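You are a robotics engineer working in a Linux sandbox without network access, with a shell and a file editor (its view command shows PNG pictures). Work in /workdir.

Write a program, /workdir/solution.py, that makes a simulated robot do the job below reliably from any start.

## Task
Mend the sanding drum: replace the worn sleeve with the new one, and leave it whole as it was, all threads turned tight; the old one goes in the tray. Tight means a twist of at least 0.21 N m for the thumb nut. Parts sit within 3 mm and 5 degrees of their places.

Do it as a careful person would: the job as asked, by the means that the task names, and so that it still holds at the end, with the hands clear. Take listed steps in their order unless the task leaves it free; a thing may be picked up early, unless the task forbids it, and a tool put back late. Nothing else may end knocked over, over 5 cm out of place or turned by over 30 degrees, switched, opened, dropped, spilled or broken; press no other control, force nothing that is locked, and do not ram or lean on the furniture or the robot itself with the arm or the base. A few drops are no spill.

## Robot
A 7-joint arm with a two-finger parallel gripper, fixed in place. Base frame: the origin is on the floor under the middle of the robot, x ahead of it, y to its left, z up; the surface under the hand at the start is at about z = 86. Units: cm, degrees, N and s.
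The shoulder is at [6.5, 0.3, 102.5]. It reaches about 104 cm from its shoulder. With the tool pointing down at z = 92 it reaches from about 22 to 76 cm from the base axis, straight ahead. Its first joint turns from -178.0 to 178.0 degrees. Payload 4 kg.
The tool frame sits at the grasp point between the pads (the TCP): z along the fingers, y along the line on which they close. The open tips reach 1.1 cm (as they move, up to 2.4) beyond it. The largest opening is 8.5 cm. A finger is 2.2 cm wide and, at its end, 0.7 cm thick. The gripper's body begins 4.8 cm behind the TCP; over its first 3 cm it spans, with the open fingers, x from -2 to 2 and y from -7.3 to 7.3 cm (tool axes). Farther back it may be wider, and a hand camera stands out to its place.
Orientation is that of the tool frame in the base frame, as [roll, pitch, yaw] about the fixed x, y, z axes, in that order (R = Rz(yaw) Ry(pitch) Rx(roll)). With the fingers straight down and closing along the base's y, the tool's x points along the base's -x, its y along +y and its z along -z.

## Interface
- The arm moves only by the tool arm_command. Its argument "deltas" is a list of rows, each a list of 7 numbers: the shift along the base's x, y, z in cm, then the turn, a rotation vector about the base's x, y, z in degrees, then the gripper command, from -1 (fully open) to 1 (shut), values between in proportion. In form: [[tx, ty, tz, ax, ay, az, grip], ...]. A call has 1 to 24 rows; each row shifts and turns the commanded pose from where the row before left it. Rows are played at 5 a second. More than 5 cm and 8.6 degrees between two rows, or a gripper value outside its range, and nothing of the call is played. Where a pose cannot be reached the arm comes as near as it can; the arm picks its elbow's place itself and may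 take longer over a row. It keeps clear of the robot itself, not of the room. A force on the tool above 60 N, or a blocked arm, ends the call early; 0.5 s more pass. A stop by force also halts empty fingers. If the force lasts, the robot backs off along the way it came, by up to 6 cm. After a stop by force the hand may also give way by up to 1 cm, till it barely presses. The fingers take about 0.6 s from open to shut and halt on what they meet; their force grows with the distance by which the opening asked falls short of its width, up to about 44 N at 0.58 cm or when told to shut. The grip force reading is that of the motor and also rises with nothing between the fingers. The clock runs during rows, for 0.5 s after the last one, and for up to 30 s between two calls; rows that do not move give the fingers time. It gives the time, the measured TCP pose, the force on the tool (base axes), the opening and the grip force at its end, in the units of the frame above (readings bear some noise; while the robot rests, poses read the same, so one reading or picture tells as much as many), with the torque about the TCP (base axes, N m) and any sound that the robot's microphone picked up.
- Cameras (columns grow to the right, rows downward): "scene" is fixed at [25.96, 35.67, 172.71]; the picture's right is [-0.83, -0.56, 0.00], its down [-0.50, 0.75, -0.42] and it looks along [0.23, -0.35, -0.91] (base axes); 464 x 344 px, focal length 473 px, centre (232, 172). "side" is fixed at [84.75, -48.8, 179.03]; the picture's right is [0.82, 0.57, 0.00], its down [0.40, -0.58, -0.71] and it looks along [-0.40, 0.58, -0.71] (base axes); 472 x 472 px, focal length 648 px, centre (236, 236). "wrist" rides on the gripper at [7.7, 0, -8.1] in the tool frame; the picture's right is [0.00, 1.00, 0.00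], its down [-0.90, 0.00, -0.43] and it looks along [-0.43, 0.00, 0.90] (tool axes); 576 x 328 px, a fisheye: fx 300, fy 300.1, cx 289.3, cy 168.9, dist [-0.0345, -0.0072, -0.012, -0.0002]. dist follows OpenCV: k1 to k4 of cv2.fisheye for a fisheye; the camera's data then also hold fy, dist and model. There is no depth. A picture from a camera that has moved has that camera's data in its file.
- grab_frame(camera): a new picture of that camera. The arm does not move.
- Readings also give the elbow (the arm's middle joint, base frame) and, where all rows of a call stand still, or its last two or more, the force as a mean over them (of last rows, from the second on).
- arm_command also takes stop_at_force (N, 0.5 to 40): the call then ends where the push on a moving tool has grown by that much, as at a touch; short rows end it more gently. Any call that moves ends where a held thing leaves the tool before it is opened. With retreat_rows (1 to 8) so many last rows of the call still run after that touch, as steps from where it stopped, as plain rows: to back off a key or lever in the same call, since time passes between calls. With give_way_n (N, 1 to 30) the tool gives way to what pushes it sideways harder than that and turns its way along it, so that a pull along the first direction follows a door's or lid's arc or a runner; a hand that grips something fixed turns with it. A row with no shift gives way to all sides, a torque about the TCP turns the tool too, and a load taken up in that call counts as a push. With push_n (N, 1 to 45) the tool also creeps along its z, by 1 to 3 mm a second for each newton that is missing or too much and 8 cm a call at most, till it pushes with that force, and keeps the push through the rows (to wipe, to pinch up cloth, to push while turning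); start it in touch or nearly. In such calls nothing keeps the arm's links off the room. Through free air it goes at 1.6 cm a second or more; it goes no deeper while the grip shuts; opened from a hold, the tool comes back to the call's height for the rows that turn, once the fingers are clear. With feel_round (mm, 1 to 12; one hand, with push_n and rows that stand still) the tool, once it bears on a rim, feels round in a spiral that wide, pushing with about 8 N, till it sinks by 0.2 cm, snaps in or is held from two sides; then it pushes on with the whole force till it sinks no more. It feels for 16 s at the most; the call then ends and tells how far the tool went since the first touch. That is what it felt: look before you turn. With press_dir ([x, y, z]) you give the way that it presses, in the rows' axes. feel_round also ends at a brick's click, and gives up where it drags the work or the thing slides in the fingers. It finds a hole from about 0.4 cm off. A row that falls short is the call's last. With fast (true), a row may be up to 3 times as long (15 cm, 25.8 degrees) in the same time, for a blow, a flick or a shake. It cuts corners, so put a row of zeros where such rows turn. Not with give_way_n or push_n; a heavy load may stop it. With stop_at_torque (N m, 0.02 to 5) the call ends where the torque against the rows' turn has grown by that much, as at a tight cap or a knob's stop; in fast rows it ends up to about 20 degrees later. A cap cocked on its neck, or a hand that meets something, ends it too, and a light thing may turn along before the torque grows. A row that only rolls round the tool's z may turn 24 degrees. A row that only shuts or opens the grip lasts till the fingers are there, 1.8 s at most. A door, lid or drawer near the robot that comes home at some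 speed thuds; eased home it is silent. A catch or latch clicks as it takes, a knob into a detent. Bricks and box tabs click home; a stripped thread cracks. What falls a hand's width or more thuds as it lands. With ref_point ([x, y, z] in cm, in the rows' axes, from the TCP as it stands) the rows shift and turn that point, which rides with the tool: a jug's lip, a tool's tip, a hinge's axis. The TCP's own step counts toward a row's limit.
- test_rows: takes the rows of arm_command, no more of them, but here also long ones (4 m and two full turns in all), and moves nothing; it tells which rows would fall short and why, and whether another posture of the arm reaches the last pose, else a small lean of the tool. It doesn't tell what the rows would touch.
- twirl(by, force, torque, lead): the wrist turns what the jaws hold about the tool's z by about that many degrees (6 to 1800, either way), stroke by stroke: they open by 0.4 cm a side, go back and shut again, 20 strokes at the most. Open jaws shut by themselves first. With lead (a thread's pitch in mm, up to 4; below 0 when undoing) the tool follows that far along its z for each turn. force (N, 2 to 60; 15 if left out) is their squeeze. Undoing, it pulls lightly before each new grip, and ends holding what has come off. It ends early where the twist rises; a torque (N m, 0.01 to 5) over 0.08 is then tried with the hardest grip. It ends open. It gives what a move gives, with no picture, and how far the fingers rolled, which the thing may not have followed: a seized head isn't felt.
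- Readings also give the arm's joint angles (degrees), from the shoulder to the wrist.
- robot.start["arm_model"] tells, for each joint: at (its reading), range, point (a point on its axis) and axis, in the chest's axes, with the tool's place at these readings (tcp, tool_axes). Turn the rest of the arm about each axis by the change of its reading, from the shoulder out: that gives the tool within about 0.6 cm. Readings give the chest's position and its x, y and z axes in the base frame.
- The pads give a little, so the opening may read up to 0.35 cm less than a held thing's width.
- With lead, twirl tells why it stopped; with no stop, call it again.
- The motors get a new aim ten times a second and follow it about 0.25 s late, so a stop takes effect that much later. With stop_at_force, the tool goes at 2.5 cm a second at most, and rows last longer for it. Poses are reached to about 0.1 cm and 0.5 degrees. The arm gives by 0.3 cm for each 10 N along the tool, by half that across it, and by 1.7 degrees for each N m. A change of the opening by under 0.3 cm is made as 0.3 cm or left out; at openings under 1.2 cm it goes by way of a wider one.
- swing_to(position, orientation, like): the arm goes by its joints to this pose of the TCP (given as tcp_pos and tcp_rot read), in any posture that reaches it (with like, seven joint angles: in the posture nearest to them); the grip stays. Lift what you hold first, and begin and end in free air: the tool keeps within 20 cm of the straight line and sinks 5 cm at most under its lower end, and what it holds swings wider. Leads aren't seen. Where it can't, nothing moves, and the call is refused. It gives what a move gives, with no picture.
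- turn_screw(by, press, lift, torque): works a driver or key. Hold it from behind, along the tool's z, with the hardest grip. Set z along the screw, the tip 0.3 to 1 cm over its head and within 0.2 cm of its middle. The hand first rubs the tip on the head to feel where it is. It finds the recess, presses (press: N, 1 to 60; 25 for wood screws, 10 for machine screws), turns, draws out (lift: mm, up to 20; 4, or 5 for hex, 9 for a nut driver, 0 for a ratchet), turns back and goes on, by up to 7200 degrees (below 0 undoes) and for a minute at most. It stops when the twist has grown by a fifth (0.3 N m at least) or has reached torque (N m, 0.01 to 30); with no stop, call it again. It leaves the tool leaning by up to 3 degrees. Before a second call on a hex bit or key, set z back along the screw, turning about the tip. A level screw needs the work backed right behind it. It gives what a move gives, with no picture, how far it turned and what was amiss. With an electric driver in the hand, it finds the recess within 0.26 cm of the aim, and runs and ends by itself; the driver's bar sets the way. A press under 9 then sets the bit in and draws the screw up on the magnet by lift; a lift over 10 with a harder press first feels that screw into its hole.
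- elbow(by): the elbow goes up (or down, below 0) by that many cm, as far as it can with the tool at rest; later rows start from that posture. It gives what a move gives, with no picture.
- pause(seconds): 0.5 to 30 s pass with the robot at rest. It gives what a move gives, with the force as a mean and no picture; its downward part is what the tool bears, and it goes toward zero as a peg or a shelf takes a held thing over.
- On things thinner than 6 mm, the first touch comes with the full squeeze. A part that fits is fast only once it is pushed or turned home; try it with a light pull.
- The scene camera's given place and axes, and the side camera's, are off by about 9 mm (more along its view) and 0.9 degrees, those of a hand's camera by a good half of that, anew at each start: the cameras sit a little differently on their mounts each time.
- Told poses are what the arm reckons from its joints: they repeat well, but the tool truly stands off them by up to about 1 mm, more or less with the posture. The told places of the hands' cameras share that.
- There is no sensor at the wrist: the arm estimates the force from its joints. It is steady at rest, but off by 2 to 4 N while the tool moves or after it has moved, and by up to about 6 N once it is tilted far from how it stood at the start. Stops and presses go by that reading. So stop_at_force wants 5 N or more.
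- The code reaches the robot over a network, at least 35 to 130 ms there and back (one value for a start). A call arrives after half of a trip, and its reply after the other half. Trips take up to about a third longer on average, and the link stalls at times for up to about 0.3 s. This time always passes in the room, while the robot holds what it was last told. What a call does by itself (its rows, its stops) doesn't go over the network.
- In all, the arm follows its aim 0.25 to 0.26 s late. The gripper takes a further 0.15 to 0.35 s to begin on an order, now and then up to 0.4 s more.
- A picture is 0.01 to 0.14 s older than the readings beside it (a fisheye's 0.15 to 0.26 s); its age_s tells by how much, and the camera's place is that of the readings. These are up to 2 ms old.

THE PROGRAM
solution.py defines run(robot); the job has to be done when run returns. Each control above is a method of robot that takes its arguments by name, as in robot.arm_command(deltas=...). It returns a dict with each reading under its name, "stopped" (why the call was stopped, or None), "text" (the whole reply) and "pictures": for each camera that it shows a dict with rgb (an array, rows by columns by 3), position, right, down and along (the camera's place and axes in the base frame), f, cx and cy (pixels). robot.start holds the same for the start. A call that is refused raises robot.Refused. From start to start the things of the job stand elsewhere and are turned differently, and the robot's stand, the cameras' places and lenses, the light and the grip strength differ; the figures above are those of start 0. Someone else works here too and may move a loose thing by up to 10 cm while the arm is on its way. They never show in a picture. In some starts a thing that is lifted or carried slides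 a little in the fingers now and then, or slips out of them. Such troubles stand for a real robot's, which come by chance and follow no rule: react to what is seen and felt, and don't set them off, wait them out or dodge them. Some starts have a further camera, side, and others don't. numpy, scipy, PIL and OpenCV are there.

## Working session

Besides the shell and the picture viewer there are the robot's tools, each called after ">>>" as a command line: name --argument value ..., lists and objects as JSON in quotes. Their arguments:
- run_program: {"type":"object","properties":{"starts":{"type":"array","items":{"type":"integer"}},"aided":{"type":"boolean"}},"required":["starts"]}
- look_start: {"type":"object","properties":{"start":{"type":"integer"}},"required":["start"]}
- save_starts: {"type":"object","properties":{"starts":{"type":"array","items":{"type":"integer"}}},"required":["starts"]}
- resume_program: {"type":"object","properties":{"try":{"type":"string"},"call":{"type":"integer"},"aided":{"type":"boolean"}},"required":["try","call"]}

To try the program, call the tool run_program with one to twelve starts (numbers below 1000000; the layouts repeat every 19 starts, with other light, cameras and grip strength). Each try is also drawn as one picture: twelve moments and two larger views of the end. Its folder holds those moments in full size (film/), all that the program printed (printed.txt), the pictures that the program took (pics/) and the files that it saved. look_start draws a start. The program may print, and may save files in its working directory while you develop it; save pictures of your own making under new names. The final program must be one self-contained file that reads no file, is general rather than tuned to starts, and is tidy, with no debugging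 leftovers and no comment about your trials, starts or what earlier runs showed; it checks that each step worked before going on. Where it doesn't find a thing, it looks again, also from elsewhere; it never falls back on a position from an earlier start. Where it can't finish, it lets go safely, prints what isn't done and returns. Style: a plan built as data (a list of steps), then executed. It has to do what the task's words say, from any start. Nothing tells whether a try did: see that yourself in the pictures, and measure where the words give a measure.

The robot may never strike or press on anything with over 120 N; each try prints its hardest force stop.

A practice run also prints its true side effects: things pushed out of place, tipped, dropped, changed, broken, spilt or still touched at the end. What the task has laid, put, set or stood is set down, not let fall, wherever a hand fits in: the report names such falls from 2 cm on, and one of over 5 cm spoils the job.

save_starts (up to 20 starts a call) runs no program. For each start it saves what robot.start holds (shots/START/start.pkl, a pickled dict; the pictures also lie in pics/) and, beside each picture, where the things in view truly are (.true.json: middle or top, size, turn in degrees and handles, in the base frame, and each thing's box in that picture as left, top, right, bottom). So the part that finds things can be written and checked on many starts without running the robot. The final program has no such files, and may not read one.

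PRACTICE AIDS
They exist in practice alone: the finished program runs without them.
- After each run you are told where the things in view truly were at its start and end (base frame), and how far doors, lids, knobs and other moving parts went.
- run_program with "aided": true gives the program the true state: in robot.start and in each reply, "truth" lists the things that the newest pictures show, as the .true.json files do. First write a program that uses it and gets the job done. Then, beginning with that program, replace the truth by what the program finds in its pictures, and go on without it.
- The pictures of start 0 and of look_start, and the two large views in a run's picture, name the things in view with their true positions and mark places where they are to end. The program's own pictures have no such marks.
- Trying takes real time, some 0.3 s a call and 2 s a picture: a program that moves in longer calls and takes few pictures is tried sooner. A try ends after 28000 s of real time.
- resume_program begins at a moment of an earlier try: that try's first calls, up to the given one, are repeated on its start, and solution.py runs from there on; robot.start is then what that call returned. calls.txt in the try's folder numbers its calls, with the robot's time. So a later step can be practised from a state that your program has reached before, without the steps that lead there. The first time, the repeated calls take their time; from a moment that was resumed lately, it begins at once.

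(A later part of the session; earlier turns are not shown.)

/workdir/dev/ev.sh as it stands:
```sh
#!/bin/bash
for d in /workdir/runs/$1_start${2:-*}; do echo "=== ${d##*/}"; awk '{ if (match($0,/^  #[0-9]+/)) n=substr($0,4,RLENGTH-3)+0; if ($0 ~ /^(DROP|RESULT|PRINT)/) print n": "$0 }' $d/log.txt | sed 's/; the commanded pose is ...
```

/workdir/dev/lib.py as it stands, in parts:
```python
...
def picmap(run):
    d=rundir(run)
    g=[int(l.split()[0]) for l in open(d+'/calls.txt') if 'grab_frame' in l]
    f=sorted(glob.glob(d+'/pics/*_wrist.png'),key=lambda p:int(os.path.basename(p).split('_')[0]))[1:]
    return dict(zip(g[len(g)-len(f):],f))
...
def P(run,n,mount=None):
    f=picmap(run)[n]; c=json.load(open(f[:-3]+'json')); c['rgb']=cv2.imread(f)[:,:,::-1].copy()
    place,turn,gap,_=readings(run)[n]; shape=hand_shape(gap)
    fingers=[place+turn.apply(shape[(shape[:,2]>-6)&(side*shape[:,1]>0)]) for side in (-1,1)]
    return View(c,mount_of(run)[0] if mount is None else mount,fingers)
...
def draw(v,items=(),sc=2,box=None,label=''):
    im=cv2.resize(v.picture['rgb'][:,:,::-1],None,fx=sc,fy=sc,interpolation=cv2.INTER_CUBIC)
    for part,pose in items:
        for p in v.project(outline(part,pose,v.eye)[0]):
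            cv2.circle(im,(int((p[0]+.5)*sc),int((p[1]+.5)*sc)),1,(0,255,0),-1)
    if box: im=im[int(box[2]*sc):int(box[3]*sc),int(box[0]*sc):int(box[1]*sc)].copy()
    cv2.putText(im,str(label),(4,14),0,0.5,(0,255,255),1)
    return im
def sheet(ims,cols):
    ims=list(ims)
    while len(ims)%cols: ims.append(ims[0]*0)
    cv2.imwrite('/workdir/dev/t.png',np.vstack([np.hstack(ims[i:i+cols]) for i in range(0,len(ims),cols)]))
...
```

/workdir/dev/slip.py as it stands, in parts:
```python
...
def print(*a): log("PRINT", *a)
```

>>> run_program --starts '[60,61,62,63,64,65,66,67,68,69,70,71]' --aided true

```text
start 60: the program ran to its end; ended at 1066 s after 498 calls; force stops 0; side effects: none; picture: runs/034_start60/film.png
truly, at the start (base frame, cm): new sleeve middle [38.6, 9.2, 88.5], turned -175.0 degrees; pressure plate middle [47.4, 13.0, 95.6], turned -90.0 degrees; blue collar middle [47.4, 13.0, 96.8], turned -90.0 degrees; thumb nut middle [47.4, 13.0, 98.3], turned -90.0 degrees; worn sleeve middle [47.4, 13.0, 92.5], turned -90.0 degrees; drum scrap top [48.2, 27.9, 86.4], turned 72.0 degrees; vice jaw middle [33.4, -10.0, 93.0], slid to 0.0 (shut 0.0, open 8.0); vice screw bar middle [25.9, -10.0, 90.6], turned to 0.0 degrees (shut 0.0, open 200.0); tray middle [48.2, 27.9, 87.2], turned 72.0 degrees; open wax tin middle [65.0, 5.0, 87.1], turned -90.0 degrees; pencil middle [60.5, 28.0, 86.4], turned -85.0 degrees
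truly, at the end (base frame, cm): new sleeve middle [47.4, 13.0, 92.5], turned -137.0 degrees; pressure plate middle [47.4, 13.0, 95.6], turned -141.0 degrees; blue collar middle [47.4, 13.1, 96.8], turned -94.0 degrees; thumb nut middle [47.4, 13.0, 98.3], turned 82.0 degrees; worn sleeve middle [48.1, 28.0, 88.9], turned -88.0 degrees; drum scrap top [48.2, 27.9, 86.4], turned 72.0 degrees; tray middle [48.2, 27.9, 87.2], turned 72.0 degrees; vice jaw middle [33.4, -10.0, 93.0], slid to 0.0 (shut 0.0, open 8.0); open wax tin middle [65.0, 5.0, 87.1], turned -90.0 degrees; pencil middle [60.5, 28.0, 86.4], turned -85.0 degrees; vice screw bar middle [25.9, -10.0, 90.6], turned to 0.0 degrees (shut 0.0, open 200.0); sander switch middle [79.5, 10.0, 91.5], turned to -10.0 degrees (shut -10.0, open 10.0); sanding disc middle [82.6, 24.0, 99.0], turned to 0.0 degrees (shut 0.0, open 360.0)
truly, parts that move: vice jaw slides from 0 (shut) to 80 (open) mm: 0 at the start, 0 to 0 on the way, 0 at the end; vice screw bar turns from 0 (shut) to 200 (open) degrees: 0 at the start, 0 to 0 on the way, 0 at the end; sander switch turns from -10 (shut) to 10 (open) degrees: -10 at the start, -10 to -10 on the way, -10 at the end; sanding disc turns from 0 (shut) to 360 (open) degrees: 0 at the start, 0 to 0 on the way, 0 at the end

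start 61: the program ran to its end; ended at 1119 s after 419 calls; force stops 0; side effects: drum collar on the floor; picture: runs/034_start61/film.png
truly, at the start (base frame, cm): new sleeve middle [43.5, -3.3, 88.5], turned 16.0 degrees; pressure plate middle [52.4, -2.0, 95.6], turned -90.0 degrees; blue collar middle [52.4, -2.0, 96.8], turned -90.0 degrees; thumb nut middle [52.4, -2.0, 98.3], turned -90.0 degrees; worn sleeve middle [52.4, -2.0, 92.5], turned -90.0 degrees; drum scrap top [54.8, 11.5, 86.4], turned -116.0 degrees; tray middle [54.8, 11.5, 87.2], turned -116.0 degrees; vice jaw middle [38.4, -25.0, 93.0], slid to 0.0 (shut 0.0, open 8.0); vice screw bar middle [30.9, -25.0, 90.6], turned to 0.0 degrees (shut 0.0, open 200.0); pencil middle [65.5, 13.0, 86.4], turned -85.0 degrees
truly, at the end (base frame, cm): new sleeve middle [43.5, -3.3, 88.5], turned 16.0 degrees; pressure plate middle [52.4, -2.0, 95.6], turned -90.0 degrees; blue collar middle [-111.6, 50.1, 1.0], turned 96.0 degrees; thumb nut middle [49.1, 23.5, 86.9], turned -97.0 degrees; worn sleeve middle [52.4, -2.0, 92.5], turned -90.0 degrees; drum scrap top [54.8, 11.5, 86.4], turned -116.0 degrees; tray middle [54.8, 11.5, 87.2], turned -116.0 degrees; open wax tin middle [70.0, -10.0, 87.1], turned -90.0 degrees; pencil middle [65.5, 13.0, 86.4], turned -85.0 degrees; vice jaw middle [38.4, -25.0, 93.0], slid to 0.0 (shut 0.0, open 8.0); vice screw bar middle [30.9, -25.0, 90.6], turned to 0.0 degrees (shut 0.0, open 200.0); sander switch middle [84.5, -5.0, 91.5], turned to -10.0 degrees (shut -10.0, open 10.0); sanding disc middle [87.6, 9.0, 99.0], turned to 0.0 degrees (shut 0.0, open 360.0); pine offcut middle [67.0, 30.0, 87.0], turned -80.0 degrees; finishing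 sponge middle [73.0, -33.0, 87.6]; wooden mallet middle [81.0, -18.0, 89.0], turned 2.0 degrees
truly, parts that move: vice jaw slides from 0 (shut) to 80 (open) mm: 0 at the start, 0 to 0 on the way, 0 at the end; vice screw bar turns from 0 (shut) to 200 (open) degrees: 0 at the start, 0 to 0 on the way, 0 at the end; sanding disc turns from 0 (shut) to 360 (open) degrees: 0 at the start, 0 to 0 on the way, 0 at the end; sander switch turns from -10 (shut) to 10 (open) degrees: -10 at the start, -10 to -10 on the way, -10 at the end

start 62: the program ran to its end; ended at 1092 s after 531 calls; force stops 0; side effects: none; picture: runs/034_start62/film.png
truly, at the start (base frame, cm): new sleeve middle [72.7, 21.0, 88.5], turned 167.0 degrees; pressure plate middle [67.4, 3.0, 95.6], turned -90.0 degrees; blue collar middle [67.4, 3.0, 96.8], turned -90.0 degrees; thumb nut middle [67.4, 3.0, 98.3], turned -90.0 degrees; worn sleeve middle [67.4, 3.0, 92.5], turned -90.0 degrees; drum scrap top [60.4, 14.9, 86.4], turned -97.0 degrees; vice jaw middle [53.4, -20.0, 93.0], slid to 0.0 (shut 0.0, open 8.0); vice screw bar middle [45.9, -20.0, 90.6], turned to 0.0 degrees (shut 0.0, open 200.0)
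truly, at the end (base frame, cm): new sleeve middle [67.4, 2.9, 92.5], turned 152.0 degrees; pressure plate middle [67.4, 2.9, 95.6], turned 161.0 degrees; blue collar middle [67.5, 3.0, 96.8], turned -91.0 degrees; thumb nut middle [67.4, 3.0, 98.3], turned -150.0 degrees; worn sleeve middle [60.5, 14.7, 88.9], turned -109.0 degrees; drum scrap top [60.4, 14.9, 86.4], turned -97.0 degrees; tray middle [60.4, 14.9, 87.2], turned -97.0 degrees; vice jaw middle [53.4, -20.0, 93.0], slid to 0.0 (shut 0.0, open 8.0); open wax tin middle [85.0, -5.0, 87.1], turned -90.0 degrees; pencil middle [80.5, 18.0, 86.4], turned -85.0 degrees; vice screw bar middle [45.9, -20.0, 90.6], turned to 0.0 degrees (shut 0.0, open 200.0); sander switch middle [99.5, 0.0, 91.5], turned to -10.0 degrees (shut -10.0, open 10.0); sanding disc middle [102.6, 14.0, 99.0], turned to 0.0 degrees (shut 0.0, open 360.0)
truly, parts that move: vice jaw slides from 0 (shut) to 80 (open) mm: 0 at the start, 0 to 0 on the way, 0 at the end; vice screw bar turns from 0 (shut) to 200 (open) degrees: 0 at the start, 0 to 0 on the way, 0 at the end; sanding disc turns from 0 (shut) to 360 (open) degrees: 0 at the start, 0 to 0 on the way, 0 at the end; sander switch turns from -10 (shut) to 10 (open) degrees: -10 at the start, -10 to -10 on the way, -10 at the end

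start 63: the program ran to its end; ended at 991 s after 459 calls; force stops 0; side effects: none; picture: runs/034_start63/film.png
truly, at the start (base frame, cm): new sleeve middle [71.8, 17.2, 88.5], turned 67.0 degrees; pressure plate middle [67.4, -2.0, 95.6], turned -90.0 degrees; blue collar middle [67.4, -2.0, 96.8], turned -90.0 degrees; thumb nut middle [67.4, -2.0, 98.3], turned -90.0 degrees; worn sleeve middle [67.4, -2.0, 92.5], turned -90.0 degrees; drum scrap top [59.2, 12.5, 86.4], turned -90.0 degrees; tray middle [59.2, 12.5, 87.2], turned -90.0 degrees
truly, at the end (base frame, cm): new sleeve middle [67.4, -2.0, 92.5], turned 21.0 degrees; pressure plate middle [67.4, -2.0, 95.6], turned 40.0 degrees; blue collar middle [67.4, -2.1, 96.8], turned 156.0 degrees; thumb nut middle [67.4, -2.0, 98.3], turned -28.0 degrees; worn sleeve middle [59.1, 12.2, 88.9], turned -105.0 degrees; drum scrap top [59.2, 12.5, 86.4], turned -90.0 degrees; tray middle [59.2, 12.5, 87.2], turned -90.0 degrees; vice jaw middle [53.4, -25.0, 93.0], slid to 0.0 (shut 0.0, open 8.0); open wax tin middle [85.0, -10.0, 87.1], turned -90.0 degrees; pencil middle [80.5, 13.0, 86.4], turned -85.0 degrees; vice screw bar middle [45.9, -25.0, 90.6], turned to 0.0 degrees (shut 0.0, open 200.0); sander switch middle [99.5, -5.0, 91.5], turned to -10.0 degrees (shut -10.0, open 10.0); sanding disc middle [102.6, 9.0, 99.0], turned to 0.0 degrees (shut 0.0, open 360.0)
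truly, parts that move: vice jaw slides from 0 (shut) to 80 (open) mm: 0 at the start, 0 to 0 on the way, 0 at the end; vice screw bar turns from 0 (shut) to 200 (open) degrees: 0 at the start, 0 to 0 on the way, 0 at the end; sanding disc turns from 0 (shut) to 360 (open) degrees: 0 at the start, 0 to 0 on the way, 0 at the end; sander switch turns from -10 (shut) to 10 (open) degrees: -10 at the start, -10 to -10 on the way, -10 at the end

start 64: the program ran to its end; ended at 826 s after 405 calls; force stops 0; side effects: none; picture: runs/034_start64/film.png
truly, at the start (base frame, cm): new sleeve middle [62.7, 20.8, 88.5], turned 180.0 degrees; pressure plate middle [57.4, 8.0, 95.6], turned -90.0 degrees; blue collar middle [57.4, 8.0, 96.8], turned -90.0 degrees; thumb nut middle [57.4, 8.0, 98.3], turned -90.0 degrees; worn sleeve middle [57.4, 8.0, 92.5], turned -90.0 degrees; drum scrap top [50.9, 22.8, 86.4], turned -75.0 degrees; tray middle [50.9, 22.8, 87.2], turned -75.0 degrees; vice jaw middle [43.4, -15.0, 93.0], slid to 0.0 (shut 0.0, open 8.0); vice screw bar middle [35.9, -15.0, 90.6], turned to 0.0 degrees (shut 0.0, open 200.0)
truly, at the end (base frame, cm): new sleeve middle [57.4, 8.0, 92.5], turned -166.0 degrees; pressure plate middle [57.4, 8.0, 95.6], turned 17.0 degrees; blue collar middle [57.4, 8.0, 96.8], turned -75.0 degrees; thumb nut middle [57.4, 8.0, 98.3], turned -157.0 degrees; worn sleeve middle [50.9, 23.0, 88.9], turned -72.0 degrees; drum scrap top [50.9, 22.8, 86.4], turned -75.0 degrees; tray middle [50.9, 22.8, 87.2], turned -75.0 degrees; vice jaw middle [43.4, -15.0, 93.0], slid to 0.0 (shut 0.0, open 8.0); open wax tin middle [75.0, 0.0, 87.1], turned -90.0 degrees; pencil middle [70.5, 23.0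, 86.4], turned -85.0 degrees; vice screw bar middle [35.9, -15.0, 90.6], turned to 0.0 degrees (shut 0.0, open 200.0); sander switch middle [89.5, 5.0, 91.5], turned to -10.0 degrees (shut -10.0, open 10.0); sanding disc middle [92.6, 19.0, 99.0], turned to 0.0 degrees (shut 0.0, open 360.0)
truly, parts that move: vice jaw slides from 0 (shut) to 80 (open) mm: 0 at the start, 0 to 0 on the way, 0 at the end; vice screw bar turns from 0 (shut) to 200 (open) degrees: 0 at the start, 0 to 0 on the way, 0 at the end; sanding disc turns from 0 (shut) to 360 (open) degrees: 0 at the start, 0 to 0 on the way, 0 at the end; sander switch turns from -10 (shut) to 10 (open) degrees: -10 at the start, -10 to -10 on the way, -10 at the end

start 65: the program ran to its end; ended at 900 s after 415 calls; force stops 0; side effects: none; picture: runs/034_start65/film.png
truly, at the start (base frame, cm): new sleeve middle [72.9, 23.9, 88.5], turned 24.0 degrees; pressure plate middle [67.4, 13.0, 95.6], turned -90.0 degrees; blue collar middle [67.4, 13.0, 96.8], turned -90.0 degrees; thumb nut middle [67.4, 13.0, 98.3], turned -90.0 degrees; worn sleeve middle [67.4, 13.0, 92.5], turned -90.0 degrees; drum scrap top [61.6, 28.7, 86.4], turned -79.0 degrees; vice screw bar middle [45.9, -10.0, 90.6], turned to 0.0 degrees (shut 0.0, open 200.0); vice jaw middle [53.4, -10.0, 93.0], slid to 0.0 (shut 0.0, open 8.0)
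truly, at the end (base frame, cm): new sleeve middle [67.4, 13.0, 92.5], turned 45.0 degrees; pressure plate middle [67.4, 12.9, 95.6], turned -101.0 degrees; blue collar middle [67.5, 13.0, 96.8], turned -91.0 degrees; thumb nut middle [67.4, 13.0, 98.3], turned 69.0 degrees; worn sleeve middle [61.8, 28.8, 88.9], turned -90.0 degrees; drum scrap top [61.6, 28.7, 86.4], turned -79.0 degrees; tray middle [61.6, 28.7, 87.2], turned -79.0 degrees; vice jaw middle [53.4, -10.0, 93.0], slid to 0.0 (shut 0.0, open 8.0); open wax tin middle [86.6, 5.6, 87.1], turned -95.0 degrees; pencil middle [80.5, 28.0, 86.4], turned -85.0 degrees; vice screw bar middle [45.9, -10.0, 90.6], turned to 0.0 degrees (shut 0.0, open 200.0); sander switch middle [99.5, 10.0, 91.5], turned to -10.0 degrees (shut -10.0, open 10.0); sanding disc middle [102.6, 24.0, 99.0], turned to 0.0 degrees (shut 0.0, open 360.0)
truly, parts that move: vice screw bar turns from 0 (shut) to 200 (open) degrees: 0 at the start, 0 to 0 on the way, 0 at the end; vice jaw slides from 0 (shut) to 80 (open) mm: 0 at the start, 0 to 0 on the way, 0 at the end; sander switch turns from -10 (shut) to 10 (open) degrees: -10 at the start, -10 to -10 on the way, -10 at the end; sanding disc turns from 0 (shut) to 360 (open) degrees: 0 at the start, 0 to 0 on the way, 0 at the end

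start 66: the program ran to its end; ended at 398 s after 191 calls; force stops 0; side effects: none; picture: runs/034_start66/film.png
truly, at the start (base frame, cm): new sleeve middle [58.9, 13.2, 88.5], turned 64.0 degrees; pressure plate middle [52.4, 3.0, 95.6], turned -90.0 degrees; blue collar middle [52.4, 3.0, 96.8], turned -90.0 degrees; thumb nut middle [52.4, 3.0, 98.3], turned -90.0 degrees; worn sleeve middle [52.4, 3.0, 92.5], turned -90.0 degrees; drum scrap top [47.4, 12.7, 86.4], turned -95.0 degrees; vice jaw middle [38.4, -20.0, 93.0], slid to 0.0 (shut 0.0, open 8.0); vice screw bar middle [30.9, -20.0, 90.6], turned to 0.0 degrees (shut 0.0, open 200.0); tray middle [47.4, 12.7, 87.2], turned -95.0 degrees
truly, at the end (base frame, cm): new sleeve middle [58.9, 13.2, 88.5], turned 64.0 degrees; pressure plate middle [52.4, 3.0, 95.6], turned -90.0 degrees; blue collar middle [46.3, 24.5, 87.2], turned 106.0 degrees; thumb nut middle [55.2, 23.9, 86.9], turned 57.0 degrees; worn sleeve middle [52.4, 2.9, 92.5], turned -90.0 degrees; drum scrap top [50.1, 25.2, 87.6], turned -164.0 degrees; tray middle [49.9, 25.1, 88.4], turned -164.0 degrees; pencil middle [65.5, 18.0, 86.4], turned -85.0 degrees; pine offcut middle [67.0, 35.0, 87.0], turned -80.0 degrees; dowel pin middle [75.8, 37.7, 89.4], turned -90.0 degrees; dowel pin middle [77.0, 35.6, 89.4], turned -90.0 degrees; dowel tin middle [77.0, 37.0, 88.0], turned -90.0 degrees; dowel pin middle [78.2, 37.7, 89.4], turned -90.0 degrees; rough spacer block middle [70.5, 48.5, 87.0], turned 2.0 degrees; open wax tin middle [70.0, -5.0, 87.1], turned -90.0 degrees; rough spacer block middle [70.9, 53.5, 87.0], turned -2.0 degrees
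truly, parts that move: vice jaw slides from 0 (shut) to 80 (open) mm: 0 at the start, 0 to 0 on the way, 0 at the end; vice screw bar turns from 0 (shut) to 200 (open) degrees: 0 at the start, 0 to 0 on the way, 0 at the end; sanding disc turns from 0 (shut) to 360 (open) degrees: 0 at the start, 0 to 0 on the way, 0 at the end; sander switch turns from -10 (shut) to 10 (open) degrees: -10 at the start, -10 to -10 on the way, -10 at the end

start 67: the program ran to its end; ended at 827 s after 398 calls; force stops 0; side effects: none; picture: runs/034_start67/film.png
truly, at the start (base frame, cm): new sleeve middle [59.3, 21.9, 88.5], turned -95.0 degrees; pressure plate middle [52.4, 8.0, 95.6], turned -90.0 degrees; blue collar middle [52.4, 8.0, 96.8], turned -90.0 degrees; thumb nut middle [52.4, 8.0, 98.3], turned -90.0 degrees; worn sleeve middle [52.4, 8.0, 92.5], turned -90.0 degrees; drum scrap top [46.6, 26.0, 86.4], turned -114.0 degrees; tray middle [46.6, 26.0, 87.2], turned -114.0 degrees; pencil middle [65.5, 23.0, 86.4], turned -85.0 degrees; pine offcut middle [67.0, 40.0, 87.0], turned -80.0 degrees
truly, at the end (base frame, cm): new sleeve middle [52.5, 8.0, 92.5], turned -64.0 degrees; pressure plate middle [52.4, 8.0, 95.6], turned -108.0 degrees; blue collar middle [52.4, 8.0, 96.8], turned -108.0 degrees; thumb nut middle [52.4, 8.0, 98.3], turned 128.0 degrees; worn sleeve middle [46.4, 26.2, 88.9], turned -82.0 degrees; drum scrap top [46.6, 26.0, 86.4], turned -113.0 degrees; vice jaw middle [38.4, -15.0, 93.0], slid to 0.0 (shut 0.0, open 8.0); tray middle [46.6, 26.0, 87.2], turned -113.0 degrees; open wax tin middle [70.0, 0.0, 87.1], turned -90.0 degrees; pencil middle [65.5, 23.0, 86.4], turned -85.0 degrees; vice screw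 bar middle [30.9, -15.0, 90.6], turned to 0.0 degrees (shut 0.0, open 200.0); sander switch middle [84.5, 5.0, 91.5], turned to -10.0 degrees (shut -10.0, open 10.0); sanding disc middle [87.6, 19.0, 99.0], turned to 0.0 degrees (shut 0.0, open 360.0)
truly, parts that move: vice jaw slides from 0 (shut) to 80 (open) mm: 0 at the start, 0 to 0 on the way, 0 at the end; sanding disc turns from 0 (shut) to 360 (open) degrees: 0 at the start, 0 to 0 on the way, 0 at the end; vice screw bar turns from 0 (shut) to 200 (open) degrees: 0 at the start, 0 to 0 on the way, 0 at the end; sander switch turns from -10 (shut) to 10 (open) degrees: -10 at the start, -10 to -10 on the way, -10 at the end

start 68: the program ran to its end; ended at 1283 s after 528 calls; force stops 0; side effects: none; picture: runs/034_start68/film.png
truly, at the start (base frame, cm): new sleeve middle [67.6, 14.7, 88.5], turned 17.0 degrees; pressure plate middle [57.4, 13.0, 95.6], turned -90.0 degrees; blue collar middle [57.4, 13.0, 96.8], turned -90.0 degrees; thumb nut middle [57.4, 13.0, 98.3], turned -90.0 degrees; worn sleeve middle [57.4, 13.0, 92.5], turned -90.0 degrees; drum scrap top [56.0, 28.4, 86.4], turned -83.0 degrees; vice jaw middle [43.4, -10.0, 93.0], slid to 0.0 (shut 0.0, open 8.0); vice screw bar middle [35.9, -10.0, 90.6], turned to 0.0 degrees (shut 0.0, open 200.0)
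truly, at the end (base frame, cm): new sleeve middle [57.4, 13.0, 92.5], turned -28.0 degrees; pressure plate middle [57.4, 13.0, 95.6], turned -178.0 degrees; blue collar middle [57.5, 13.0, 96.8], turned 101.0 degrees; thumb nut middle [57.4, 13.0, 98.3], turned 6.0 degrees; worn sleeve middle [56.0, 28.6, 88.9], turned -88.0 degrees; drum scrap top [56.0, 28.4, 86.4], turned -83.0 degrees; tray middle [56.0, 28.4, 87.2], turned -83.0 degrees; vice jaw middle [43.4, -10.0, 93.0], slid to 0.0 (shut 0.0, open 8.0); open wax tin middle [75.0, 5.0, 87.1], turned -90.0 degrees; pencil middle [70.5, 28.0, 86.4], turned -85.0 degrees; vice screw bar middle [35.9, -10.0, 90.6], turned to 0.0 degrees (shut 0.0, open 200.0); sander switch middle [89.5, 10.0, 91.5], turned to -10.0 degrees (shut -10.0, open 10.0); sanding disc middle [92.6, 24.0, 99.0], turned to 0.0 degrees (shut 0.0, open 360.0)
truly, parts that move: vice jaw slides from 0 (shut) to 80 (open) mm: 0 at the start, 0 to 0 on the way, 0 at the end; vice screw bar turns from 0 (shut) to 200 (open) degrees: 0 at the start, 0 to 0 on the way, 0 at the end; sander switch turns from -10 (shut) to 10 (open) degrees: -10 at the start, -10 to -10 on the way, -10 at the end; sanding disc turns from 0 (shut) to 360 (open) degrees: 0 at the start, 0 to 0 on the way, 0 at the end

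start 69: the program ran to its end; ended at 870 s after 417 calls; force stops 0; side effects: none; picture: runs/034_start69/film.png
truly, at the start (base frame, cm): new sleeve middle [51.0, 28.4, 88.5], turned 92.0 degrees; pressure plate middle [52.4, 3.0, 95.6], turned -90.0 degrees; blue collar middle [52.4, 3.0, 96.8], turned -90.0 degrees; thumb nut middle [52.4, 3.0, 98.3], turned -90.0 degrees; worn sleeve middle [52.4, 3.0, 92.5], turned -90.0 degrees; drum scrap top [45.1, 17.1, 86.4], turned -82.0 degrees; tray middle [45.1, 17.1, 87.2], turned -82.0 degrees; pencil middle [65.5, 18.0, 86.4], turned -85.0 degrees; pine offcut middle [67.0, 35.0, 87.0], turned -80.0 degrees
truly, at the end (base frame, cm): new sleeve middle [52.4, 3.0, 92.5], turned 32.0 degrees; pressure plate middle [52.4, 2.9, 95.6], turned -90.0 degrees; blue collar middle [52.4, 2.9, 96.8], turned -90.0 degrees; thumb nut middle [52.4, 3.0, 98.3], turned -148.0 degrees; worn sleeve middle [45.4, 17.1, 88.9], turned -38.0 degrees; drum scrap top [44.9, 17.5, 86.4], turned -83.0 degrees; tray middle [44.9, 17.5, 87.2], turned -83.0 degrees; vice jaw middle [38.4, -20.0, 93.0], slid to 0.0 (shut 0.0, open 8.0); open wax tin middle [70.0, -5.0, 87.1], turned -90.0 degrees; pencil middle [65.5, 18.0, 86.4], turned -85.0 degrees; vice screw bar middle [30.9, -20.0, 90.6], turned to 0.0 degrees (shut 0.0, open 200.0); sander switch middle [84.5, 0.0, 91.5], turned to -10.0 degrees (shut -10.0, open 10.0); sanding disc middle [87.6, 14.0, 99.0], turned to 0.0 degrees (shut 0.0, open 360.0)
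truly, parts that move: vice jaw slides from 0 (shut) to 80 (open) mm: 0 at the start, 0 to 0 on the way, 0 at the end; sanding disc turns from 0 (shut) to 360 (open) degrees: 0 at the start, 0 to 0 on the way, 0 at the end; vice screw bar turns from 0 (shut) to 200 (open) degrees: 0 at the start, 0 to 0 on the way, 0 at the end; sander switch turns from -10 (shut) to 10 (open) degrees: -10 at the start, -10 to -10 on the way, -10 at the end

start 70: the program ran to its end; ended at 864 s after 406 calls; force stops 0; side effects: none; picture: runs/034_start70/film.png
truly, at the start (base frame, cm): new sleeve middle [64.9, 38.2, 88.5], turned -168.0 degrees; pressure plate middle [62.4, 13.0, 95.6], turned -90.0 degrees; blue collar middle [62.4, 13.0, 96.8], turned -90.0 degrees; thumb nut middle [62.4, 13.0, 98.3], turned -90.0 degrees; worn sleeve middle [62.4, 13.0, 92.5], turned -90.0 degrees; drum scrap top [57.7, 26.5, 86.4], turned -93.0 degrees; vice screw bar middle [40.9, -10.0, 90.6], turned to 0.0 degrees (shut 0.0, open 200.0); vice jaw middle [48.4, -10.0, 93.0], slid to 0.0 (shut 0.0, open 8.0)
truly, at the end (base frame, cm): new sleeve middle [62.4, 13.0, 92.5], turned -128.0 degrees; pressure plate middle [62.3, 13.0, 95.6], turned -163.0 degrees; blue collar middle [62.4, 13.0, 96.8], turned -92.0 degrees; thumb nut middle [62.4, 13.0, 98.3], turned 127.0 degrees; worn sleeve middle [57.8, 26.4, 88.9], turned -136.0 degrees; drum scrap top [57.7, 26.5, 86.4], turned -93.0 degrees; tray middle [57.7, 26.5, 87.2], turned -93.0 degrees; vice jaw middle [48.4, -10.0, 93.0], slid to 0.0 (shut 0.0, open 8.0); open wax tin middle [80.0, 5.0, 87.1], turned -90.0 degrees; pencil middle [75.5, 28.0, 86.4], turned -85.0 degrees; vice screw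 bar middle [40.9, -10.0, 90.6], turned to 0.0 degrees (shut 0.0, open 200.0); sander switch middle [94.5, 10.0, 91.5], turned to -10.0 degrees (shut -10.0, open 10.0); sanding disc middle [97.5, 24.0, 99.0], turned to 0.0 degrees (shut 0.0, open 360.0)
truly, parts that move: vice screw bar turns from 0 (shut) to 200 (open) degrees: 0 at the start, 0 to 0 on the way, 0 at the end; vice jaw slides from 0 (shut) to 80 (open) mm: 0 at the start, 0 to 0 on the way, 0 at the end; sander switch turns from -10 (shut) to 10 (open) degrees: -10 at the start, -10 to -10 on the way, -10 at the end; sanding disc turns from 0 (shut) to 360 (open) degrees: 0 at the start, 0 to 0 on the way, 0 at the end

start 71: the program ran to its end; ended at 944 s after 462 calls; force stops 0; side effects: none; picture: runs/034_start71/film.png
truly, at the start (base frame, cm): new sleeve middle [68.9, 8.5, 88.5], turned -140.0 degrees; pressure plate middle [62.4, -2.0, 95.6], turned -90.0 degrees; blue collar middle [62.4, -2.0, 96.8], turned -90.0 degrees; thumb nut middle [62.4, -2.0, 98.3], turned -90.0 degrees; worn sleeve middle [62.4, -2.0, 92.5], turned -90.0 degrees; drum scrap top [56.5, 10.0, 86.4], turned -75.0 degrees; tray middle [56.5, 10.0, 87.2], turned -75.0 degrees
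truly, at the end (base frame, cm): new sleeve middle [62.4, -2.0, 92.5], turned -150.0 degrees; pressure plate middle [62.5, -2.0, 95.6], turned -69.0 degrees; blue collar middle [62.5, -2.1, 96.8], turned -160.0 degrees; thumb nut middle [62.4, -2.0, 98.3], turned -138.0 degrees; worn sleeve middle [56.4, 10.1, 88.9], turned 165.0 degrees; drum scrap top [56.5, 10.1, 86.4], turned -75.0 degrees; tray middle [56.5, 10.1, 87.2], turned -75.0 degrees; vice jaw middle [48.4, -25.0, 93.0], slid to 0.0 (shut 0.0, open 8.0); open wax tin middle [80.0, -10.0, 87.1], turned -90.0 degrees; pencil middle [75.5, 13.0, 86.4], turned -85.0 degrees; vice screw bar middle [40.9, -25.0, 90.6], turned to 0.0 degrees (shut 0.0, open 200.0); sander switch middle [94.5, -5.0, 91.5], turned to -10.0 degrees (shut -10.0, open 10.0); sanding disc middle [97.6, 9.0, 99.0], turned to 0.0 degrees (shut 0.0, open 360.0)
truly, parts that move: vice jaw slides from 0 (shut) to 80 (open) mm: 0 at the start, 0 to 0 on the way, 0 at the end; vice screw bar turns from 0 (shut) to 200 (open) degrees: 0 at the start, 0 to 0 on the way, 0 at the end; sanding disc turns from 0 (shut) to 360 (open) degrees: 0 at the start, 0 to 0 on the way, 0 at the end; sander switch turns from -10 (shut) to 10 (open) degrees: -10 at the start, -10 to -10 on the way, -10 at the end
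```

```bash
cd /workdir; dev/ev.sh 034 "*" 9; cat dev/lg.sh dev/sg.sh | head -20
```

```text
=== 034_start60
86: DROP thumb nut [ 0.44 -9.44 13.87]
176: DROP pressure plate [ 2.62 -6.09 19.35]
275: put back the pressure plate: (stopped in row 4: the held thing left the tool)
313: DROP pressure plate [ 0.57 -1.3  19.2 ]
498: The drum is mended.
=== 034_start61
119: DROP blue collar [-7.83 19.28 19.22]
7 161: take off the blue collar: the blue collar is not to be seen within reach
419: Not done: take off the blue collar; take off the pressure plate; put the worn sleeve in the tray; put on the new sleeve; put 
=== 034_start62
89: DROP thumb nut [ 1.59 -9.58 19.3 ]
2 103: take off the thumb nut: (stopped in row 5: the held thing left the tool)
140: take off the thumb nut: (stopped in row 4: the held thing left the tool)
238: DROP worn sleeve [-7.53 12.96 19.39]
301: put back the pressure plate: (stopped in row 7: the held thing left the tool)
2 315: put back the pressure plate: (stopped in row 5: the held thing left the tool)
531: The drum is mended.
=== 034_start63
113: DROP blue collar [  0.65 -10.69  19.27]
159: DROP pressure plate [  0.88 -10.95  10.47]
317: DROP blue collar [-0.64  4.27 19.23]
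459: The drum is mended.
=== 034_start64
194: DROP new sleeve [ 5.26 12.93 15.44]
211: DROP new sleeve [ 4.98 12.92  8.09]
304: start the thumb nut on its thread: the thumb nut has turned in the fingers
405: The drum is mended.
=== 034_start65
265: DROP thumb nut [  2.61 -11.3   19.15]
282: start the thumb nut on its thread: (stopped in row 8: the held thing left the tool)
295: start the thumb nut on its thread: the fingers did not close on the thumb nut
415: The drum is mended.
=== 034_start66
118: DROP blue collar [-2.8  11.99 19.25]
136: DROP blue collar [-2.18  9.33 19.1 ]
161: take off the blue collar: the blue collar did not come to rest
163: take off the blue collar: (stopped in row 2: the held thing left the tool)
172: take off the blue collar: the blue collar did not come to rest
174: take off the blue collar: (stopped in row 3: the held thing left the tool)
179: DROP blue collar [-4.26 24.05 19.25]
190: take off the blue collar: the fingers do not get round the blue collar
191: Not done: take off the blue collar; take off the pressure plate; put the worn sleeve in the tray; put on the new sleeve; put 
=== 034_start67
119: DROP blue collar [-1.73 18.35 19.17]
164: DROP pressure plate [ 5.05 -7.49 19.33]
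268: put back the blue collar: the blue collar is no longer where it was
286: DROP blue collar [  2.93 -24.82  19.28]
398: The drum is mended.
=== 034_start68
91: DROP thumb nut [-0.11 -1.57 19.17]
224: put the worn sleeve in the tray: the worn sleeve has slipped out of the fingers
312: DROP blue collar [-3.03 -9.73 13.57]
354: put back the blue collar: the blue collar is no longer where it was
528: The drum is mended.
=== 034_start69
179: DROP worn sleeve [-5.02 10.55 19.41]
417: The drum is mended.
=== 034_start70
147: DROP pressure plate [-3.69 -4.38 19.38]
234: DROP new sleeve [ 2.47 24.87 13.94]
406: The drum is mended.
=== 034_start71
120: DROP blue collar [ 1.69  7.23 19.25]
133: take off the blue collar: the blue collar is no longer where it was
209: DROP worn sleeve [-2.91  6.05 19.34]
2 239: put the worn sleeve in the tray: the tray is not in sight
462: The drum is mended.
#!/bin/bash
# lg.sh run from to [width]
d=/workdir/runs/$1; [ -d $d ] || d=$(ls -d /workdir/runs/$1* | head -1)
awk -v a=$2 -v b=$3 '{ if (match($0,/^  #[0-9]+/)) n=substr($0,4,RLENGTH-3)+0; if (n>=a && n<=b) print }' $d/log.txt | sed -e "s/'stop_at_force'/saf/; s/'force': 30, //; s/, 'lead': -\?1.25//; s/arm_c //; s/stopped in row/row/" | cut -c1-${4:-200}
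#!/bin/bash
# sights/grips between calls: sg.sh run from to key
dev/lg.sh $1 $2 $3 400 | awk -v k=$4 '/ pic /{ t=""; if (match($0,k" \\[[^]]*\\] [0-9]+( y-?[0-9]+)?")) t=substr($0,RSTART+4,RLENGTH-4); p=$1" "t } /^sight/{ if ($0 !~ / 0 None/) print p" | "$0; else nn++ } /^(grip|spot|PRINT|DROP|in tray)/{print}' | sed 's/array(//; s/  */ /g; s/sight [a-z]* [a-z]* //; s/\[ /[/g' | cut -c1-${5:-130}
```

```bash
cd /workdir; dev/sg.sh 034_start66 118 191 blu 150; dev/lg.sh 034_start66 140 158 200 | grep -v sight | cut -c1-170; echo; dev/sg.sh 034_start65 265 320 thu 150; echo; dev/sg.sh 034_start68 91 150 thu 150 | head -30; cd dev; python3 - <<'EOF'
from lib import *
for r,a,b in (('034_start66',118,191),('034_start65',265,320),('034_start71',209,290)): print(r,[n for n in picmap(r) if a<=n<=b])
EOF
```

```text
DROP blue collar [-2.8 11.99 19.25]
PRINT take off the blue collar: the arm did not arrive (the held thing left the tool)
#123 [50.8, 12.5, 86.9] 180 y-144 | 22 0.94 ([50.79, 12.72, 86.95]), 0, 0)
#126 [50.8, 12.5, 86.9] 180 y-144 | 1.5 0.82 ([50.7 , 12.66, 86.95]), 0, 0)
grip [50.1 12.65 89.04] 0.8 0 0.0
spot [56.82 -12.86 86. ] -74.21 -0.0 -0.0
DROP blue collar [-2.18 9.33 19.1 ]
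PRINT take off the blue collar: the arm did not arrive (the held thing left the tool)
#141 [43.5, 11.6, 86.9] 0 | 22 0.91 ([43.46, 11.77, 86.95]), 0, 0)
#144 [43.5, 11.6, 86.9] 0 | 1.5 0.92 ([43.39, 11.73, 86.95]), 0, 0)
grip [43.39 11.73 89.04] 77.41 0 0.0
spot [47.32 24.14 86. ] 75.28 -1.75 -1.75
PRINT take off the blue collar: the blue collar did not come to rest
spot [47.32 24.14 86. ] 45.28 -1.47 -1.47
PRINT take off the blue collar: the arm did not arrive (row 2: the held thing left the tool; the commanded pose is now the measured one)
spot [48.82 30.14 86. ] 50.13 -1.47 -1.47
PRINT take off the blue collar: the blue collar did not come to rest
spot [48.82 30.14 86. ] 20.13 -1.47 -1.47
PRINT take off the blue collar: the arm did not arrive (row 3: the held thing left the tool; the commanded pose is now the measured one)
spot [47.32 24.14 86. ] -14.72 -1.47 -1.47
DROP blue collar [-4.26 24.05 19.25]
PRINT take off the blue collar: the arm did not arrive (the held thing left the tool)
#184 [46.3, 24.5, 87.3] 14 | 22 0.87 ([46.15, 24.63, 86.95]), 0, 0)
#187 [46.3, 24.5, 87.3] 14 | 1.5 0.89 ([46.18, 24.45, 86.95]), 0, 0)
grip [46.18 24.45 89.04] 106.31 0 0.0
PRINT take off the blue collar: the fingers do not get round the blue collar
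PRINT Not done: take off the blue collar; take off the pressure plate; put the worn sleeve in the tray; put on the new sleeve; put back the pressure p
  #140  t 294.3 [47.06, 11.34, 107.2] [-179.7, -24.7, 15.5] F [-0.7, 1.5, -0.3] Tz -0.15 gap 3.8 0.0 j3/7 -28.7 1.3 el 144.59 
  #141 pic new [58.9, 13.2, 88.5] 0 pre [52.4, 3.0, 95.6] 0 blu [43.5, 11.6, 86.9] 0 thu [54.4, 24.3, 86.9] 0 y72 wor [52.4, 3.0, 92.5] 0
  #142  t 298.2 [43.29, 11.02, 105.05] [-179.9, 0.3, 62.5] F [-0.1, -1.0, 0.1] Tz -0.06 gap 3.8 0.0 j3/7 -32.4 37.9 el 143.3 
  #143 {saf: 12} t 303.4 [43.28, 11.03, 94.76] [-179.9, 0.3, 62.5] F [0.7, 0.9, -1.6] Tz 0.13 gap 3.8 0.0 j3/7 -32.5 32.9 el 142.0 
  #144 pic new [58.9, 13.2, 88.5] 0 pre [52.4, 3.0, 95.6] 0 blu [43.5, 11.6, 86.9] 0 thu [54.4, 24.3, 86.9] 0 y72 wor [52.4, 3.0, 92.5] 0
> pick_up blue collar  wall 21048
grip [43.39 11.73 89.04] 77.41 0 0.0
  #145  t 306.2 [43.24, 11.01, 104.99] [-179.9, 0.3, 62.5] F [2.4, -0.9, -0.3] Tz 0.0 gap 3.8 0.0 j3/7 -33.6 37.5 el 143.3 
  #146  t 307.8 [43.42, 11.72, 105.22] [180.0, 0.3, 77.2] F [0.9, -0.3, -0.4] Tz -0.21 gap 3.8 0.0 j3/7 -36.3 50.2 el 143.2 
  #147 {saf: 12} t 313.0 [43.44, 11.75, 94.92] [-179.9, 0.3, 77.1] F [0.4, 0.4, 0.2] Tz 0.01 gap 3.8 0.1 j3/7 -34.1 45.8 el 141.78 
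  #148 {saf: 8} t 317.2 [43.42, 11.74, 88.86] [-179.9, 0.3, 77.1] F [0.3, 0.9, 0.1] Tz -0.05 gap 3.8 0.0 j3/7 -31.3 41.9 el 140.3 
  #149 pic new [58.9, 13.2, 88.5] 0 pre [52.4, 3.0, 95.6] 0 blu [43.5, 11.6, 86.9] 0 thu [54.4, 24.3, 86.9] 0 y72 wor [52.4, 3.0, 92.5] 0
  #150  t 323.4 [43.51, 12.11, 88.89] [-180.0, 0.0, 78.7] F [3.1, 5.7, -0.6] Tz 0.63 gap 2.44 40.3 j3/7 -31.9 43.0 el 140.22 
  #151 pic new [58.9, 13.2, 88.5] 0 pre [52.4, 3.0, 95.6] 0 blu [43.7, 11.9, 87.0] 1 thu [54.4, 24.3, 86.9] 0 y72 wor [52.4, 3.0, 92.5] 0
  #152  t 325.0 [43.42, 12.11, 90.05] [-179.1, -0.3, 78.6] F [0.8, 6.2, -4.0] Tz 0.46 gap 2.47 39.7 j3/7 -32.7 44.6 el 140.5 
  #153 pic new [58.9, 13.2, 88.5] 0 pre [52.4, 3.0, 95.6] 0 blu [43.6, 11.9, 88.1] 3 thu [54.4, 24.3, 86.9] 0 y72 wor [52.4, 3.0, 92.5] 0
hold blue collar SLID 0.0 [ 0.    0.02 -0.  ] free 0.44 [ 0.38  0.07 -0.09] -1.75 foot [43.42 12.15 87.65]
> set_down  wall 21081
spot [47.32 24.14 86.  ] 75.28 -1.75 -1.75
  #154  t 328.2 [43.39, 11.79, 105.4] [-179.7, 0.3, 77.4] F [0.5, -0.9, -1.7] Tz 0.09 gap 2.31 39.8 j3/7 -35.1 50.8 el 143.19 
  #155  t 330.2 [47.32, 24.19, 105.26] [-179.9, 1.9, 75.5] F [-0.3, 0.2, -0.2] Tz -0.02 gap 2.31 39.7 j3/7 -35.5 31.2 el 139.59 
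  #156 {saf: 12} t 335.6 [47.35, 24.17, 93.49] [-179.9, 1.9, 75.5] F [1.1, 1.5, 0.9] Tz 0.05 gap 2.31 40.2 j3/7 -33.0 27.6 el 137.6 
  #157 {saf: 12} t 337.2 [47.31, 24.17, 91.99] [-179.9, 1.9, 75.5] F [1.2, 0.0, -1.0] Tz 0.09 gap 2.31 39.6 j3/7 -32.5 26.9 el 137.2 
  #158 pic new [58.9, 13.2, 88.5] 0 pre [52.4, 3.0, 95.6] 0 blu [47.5, 23.9, 90.0] 2 thu [54.4, 24.3, 86.9] 0 y72 wor [52.4, 2.9, 92.5] 0
hold blue collar steady 0.72 [0.01 0.06 0.  ] free 0.74 [-0.13  0.07  0.14] 1.54 foot [47.37 24.1  89.59]

DROP thumb nut [2.61 -11.3 19.15]
PRINT start the thumb nut on its thread: the arm did not arrive (the held thing left the tool)
#268 [79.7, 3.5, 86.9] 0 y66 | 22 0.94 ([79.81, 3.34, 86.95]), 0, 0)
#271 [79.7, 3.5, 86.9] 0 y66 | 1.5 0.87 ([79.76, 3.33, 86.95]), 0, 0)
grip [79.12 3.13 88.92] 17.57 24 0.0
spot [69.94 1.87 86. ] 76.66 24.0 24.0
PRINT start the thumb nut on its thread: the arm did not arrive (row 8: the held thing left the tool; the commanded pose is now the measured one)
#286 [69.9, 1.2, 86.9] 0 y120 | 22 0.92 ([69.99, 1.06, 86.95]), 0, 0)
#289 [69.9, 1.2, 86.9] 0 y120 | 1.5 0.81 ([69.95, 1.07, 86.95]), 0, 0)
grip [69.95 1.07 88.67] -29.06 0 0.0
PRINT start the thumb nut on its thread: the fingers did not close on the thumb nut
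#300 [71.7, -4.3, 86.9] 0 y120 | 12 0.91 ([71.71, -4.45, 86.95]), 0, 0)
#304 [71.7, -4.3, 86.9] 0 y120 | 1.5 0.86 ([71.7 , -4.44, 86.95]), 0, 0)
grip [71.47 -4.42 88.8 ] -3.88 8 0.0
spot [63.94 2.87 86. ] -57.18 8.0 8.0

DROP thumb nut [-0.11 -1.57 19.17]
PRINT take off the thumb nut: the arm did not arrive (the held thing left the tool)
#109 [70.6, -8.0, 87.6] 90 y-71 | 22 0.47 ([70.47, -7.75, 87.57]), 90, -160)
#115 [70.6, -8.0, 87.6] 90 y-71 | 22 0.46 ([69.79, -7.19, 86.95]), 180, 0)
#127 [70.6, -8.0, 87.6] 90 y-71 | 22 0.51 ([70.47, -7.76, 87.57]), 90, -161)
#130 [70.6, -8.0, 87.6] 90 y-71 | 1.5 0.43 ([70.87, -8.15, 86.95]), 0, 0)
grip [70.78 -7.48 88.92] -82.17 24 0.0
spot [62.36 -6.43 86. ] -81.52 24.0 24.0
034_start66 [120, 123, 126, 129, 131, 133, 138, 141, 144, 149, 151, 153, 158, 162, 164, 169, 173, 175, 181, 184, 187]
034_start65 [268, 271, 286, 289, 300, 304]
034_start71 [211, 213, 215, 217, 219, 221, 223, 225, 227, 229, 231, 233, 236, 239, 241, 243, 245, 247, 249, 251, 253, 255, 257, 259, 261, 263, 265, 268, 271, 273, 275, 278, 281, 285, 287, 289, 290]
```

```bash
cd /workdir; cat runs/024_*/log.txt runs/034_*/log.txt | grep -o "gap [0-9.]* [0-9.]*" | awk '$3>12{printf "%.2f\n", int($2*20+.5)/20}' | sort -n | uniq -c | awk '{printf "%s:%s ", $2,$1}'; echo; cd dev; python3 - <<'EOF'
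from lib import *
print([n for n in picmap('034_start68') if 91<n<135])
ims=[draw(P(r,n),sc=.8,label=f"{r[-2:]}:{n}") for r,n in (('034_start66',149),('034_start68',112),('034_start68',130),('034_start71',211),('034_start71',213),('034_start71',265))]
sheet(ims,3)
EOF
```

```text
1.10:9 1.90:21 2.05:153 2.10:83 2.15:110 2.20:130 2.30:18 2.45:2 2.55:7 2.60:112 2.65:18 2.70:74 2.75:99 2.80:122 3.00:461 3.05:511 3.10:323 3.15:182 5.25:8 5.30:41 5.35:65 5.40:88 5.45:50 5.50:35 5.55:5 5.60:16 
[93, 96, 98, 101, 103, 105, 107, 109, 112, 115, 118, 121, 123, 125, 127, 130]
```

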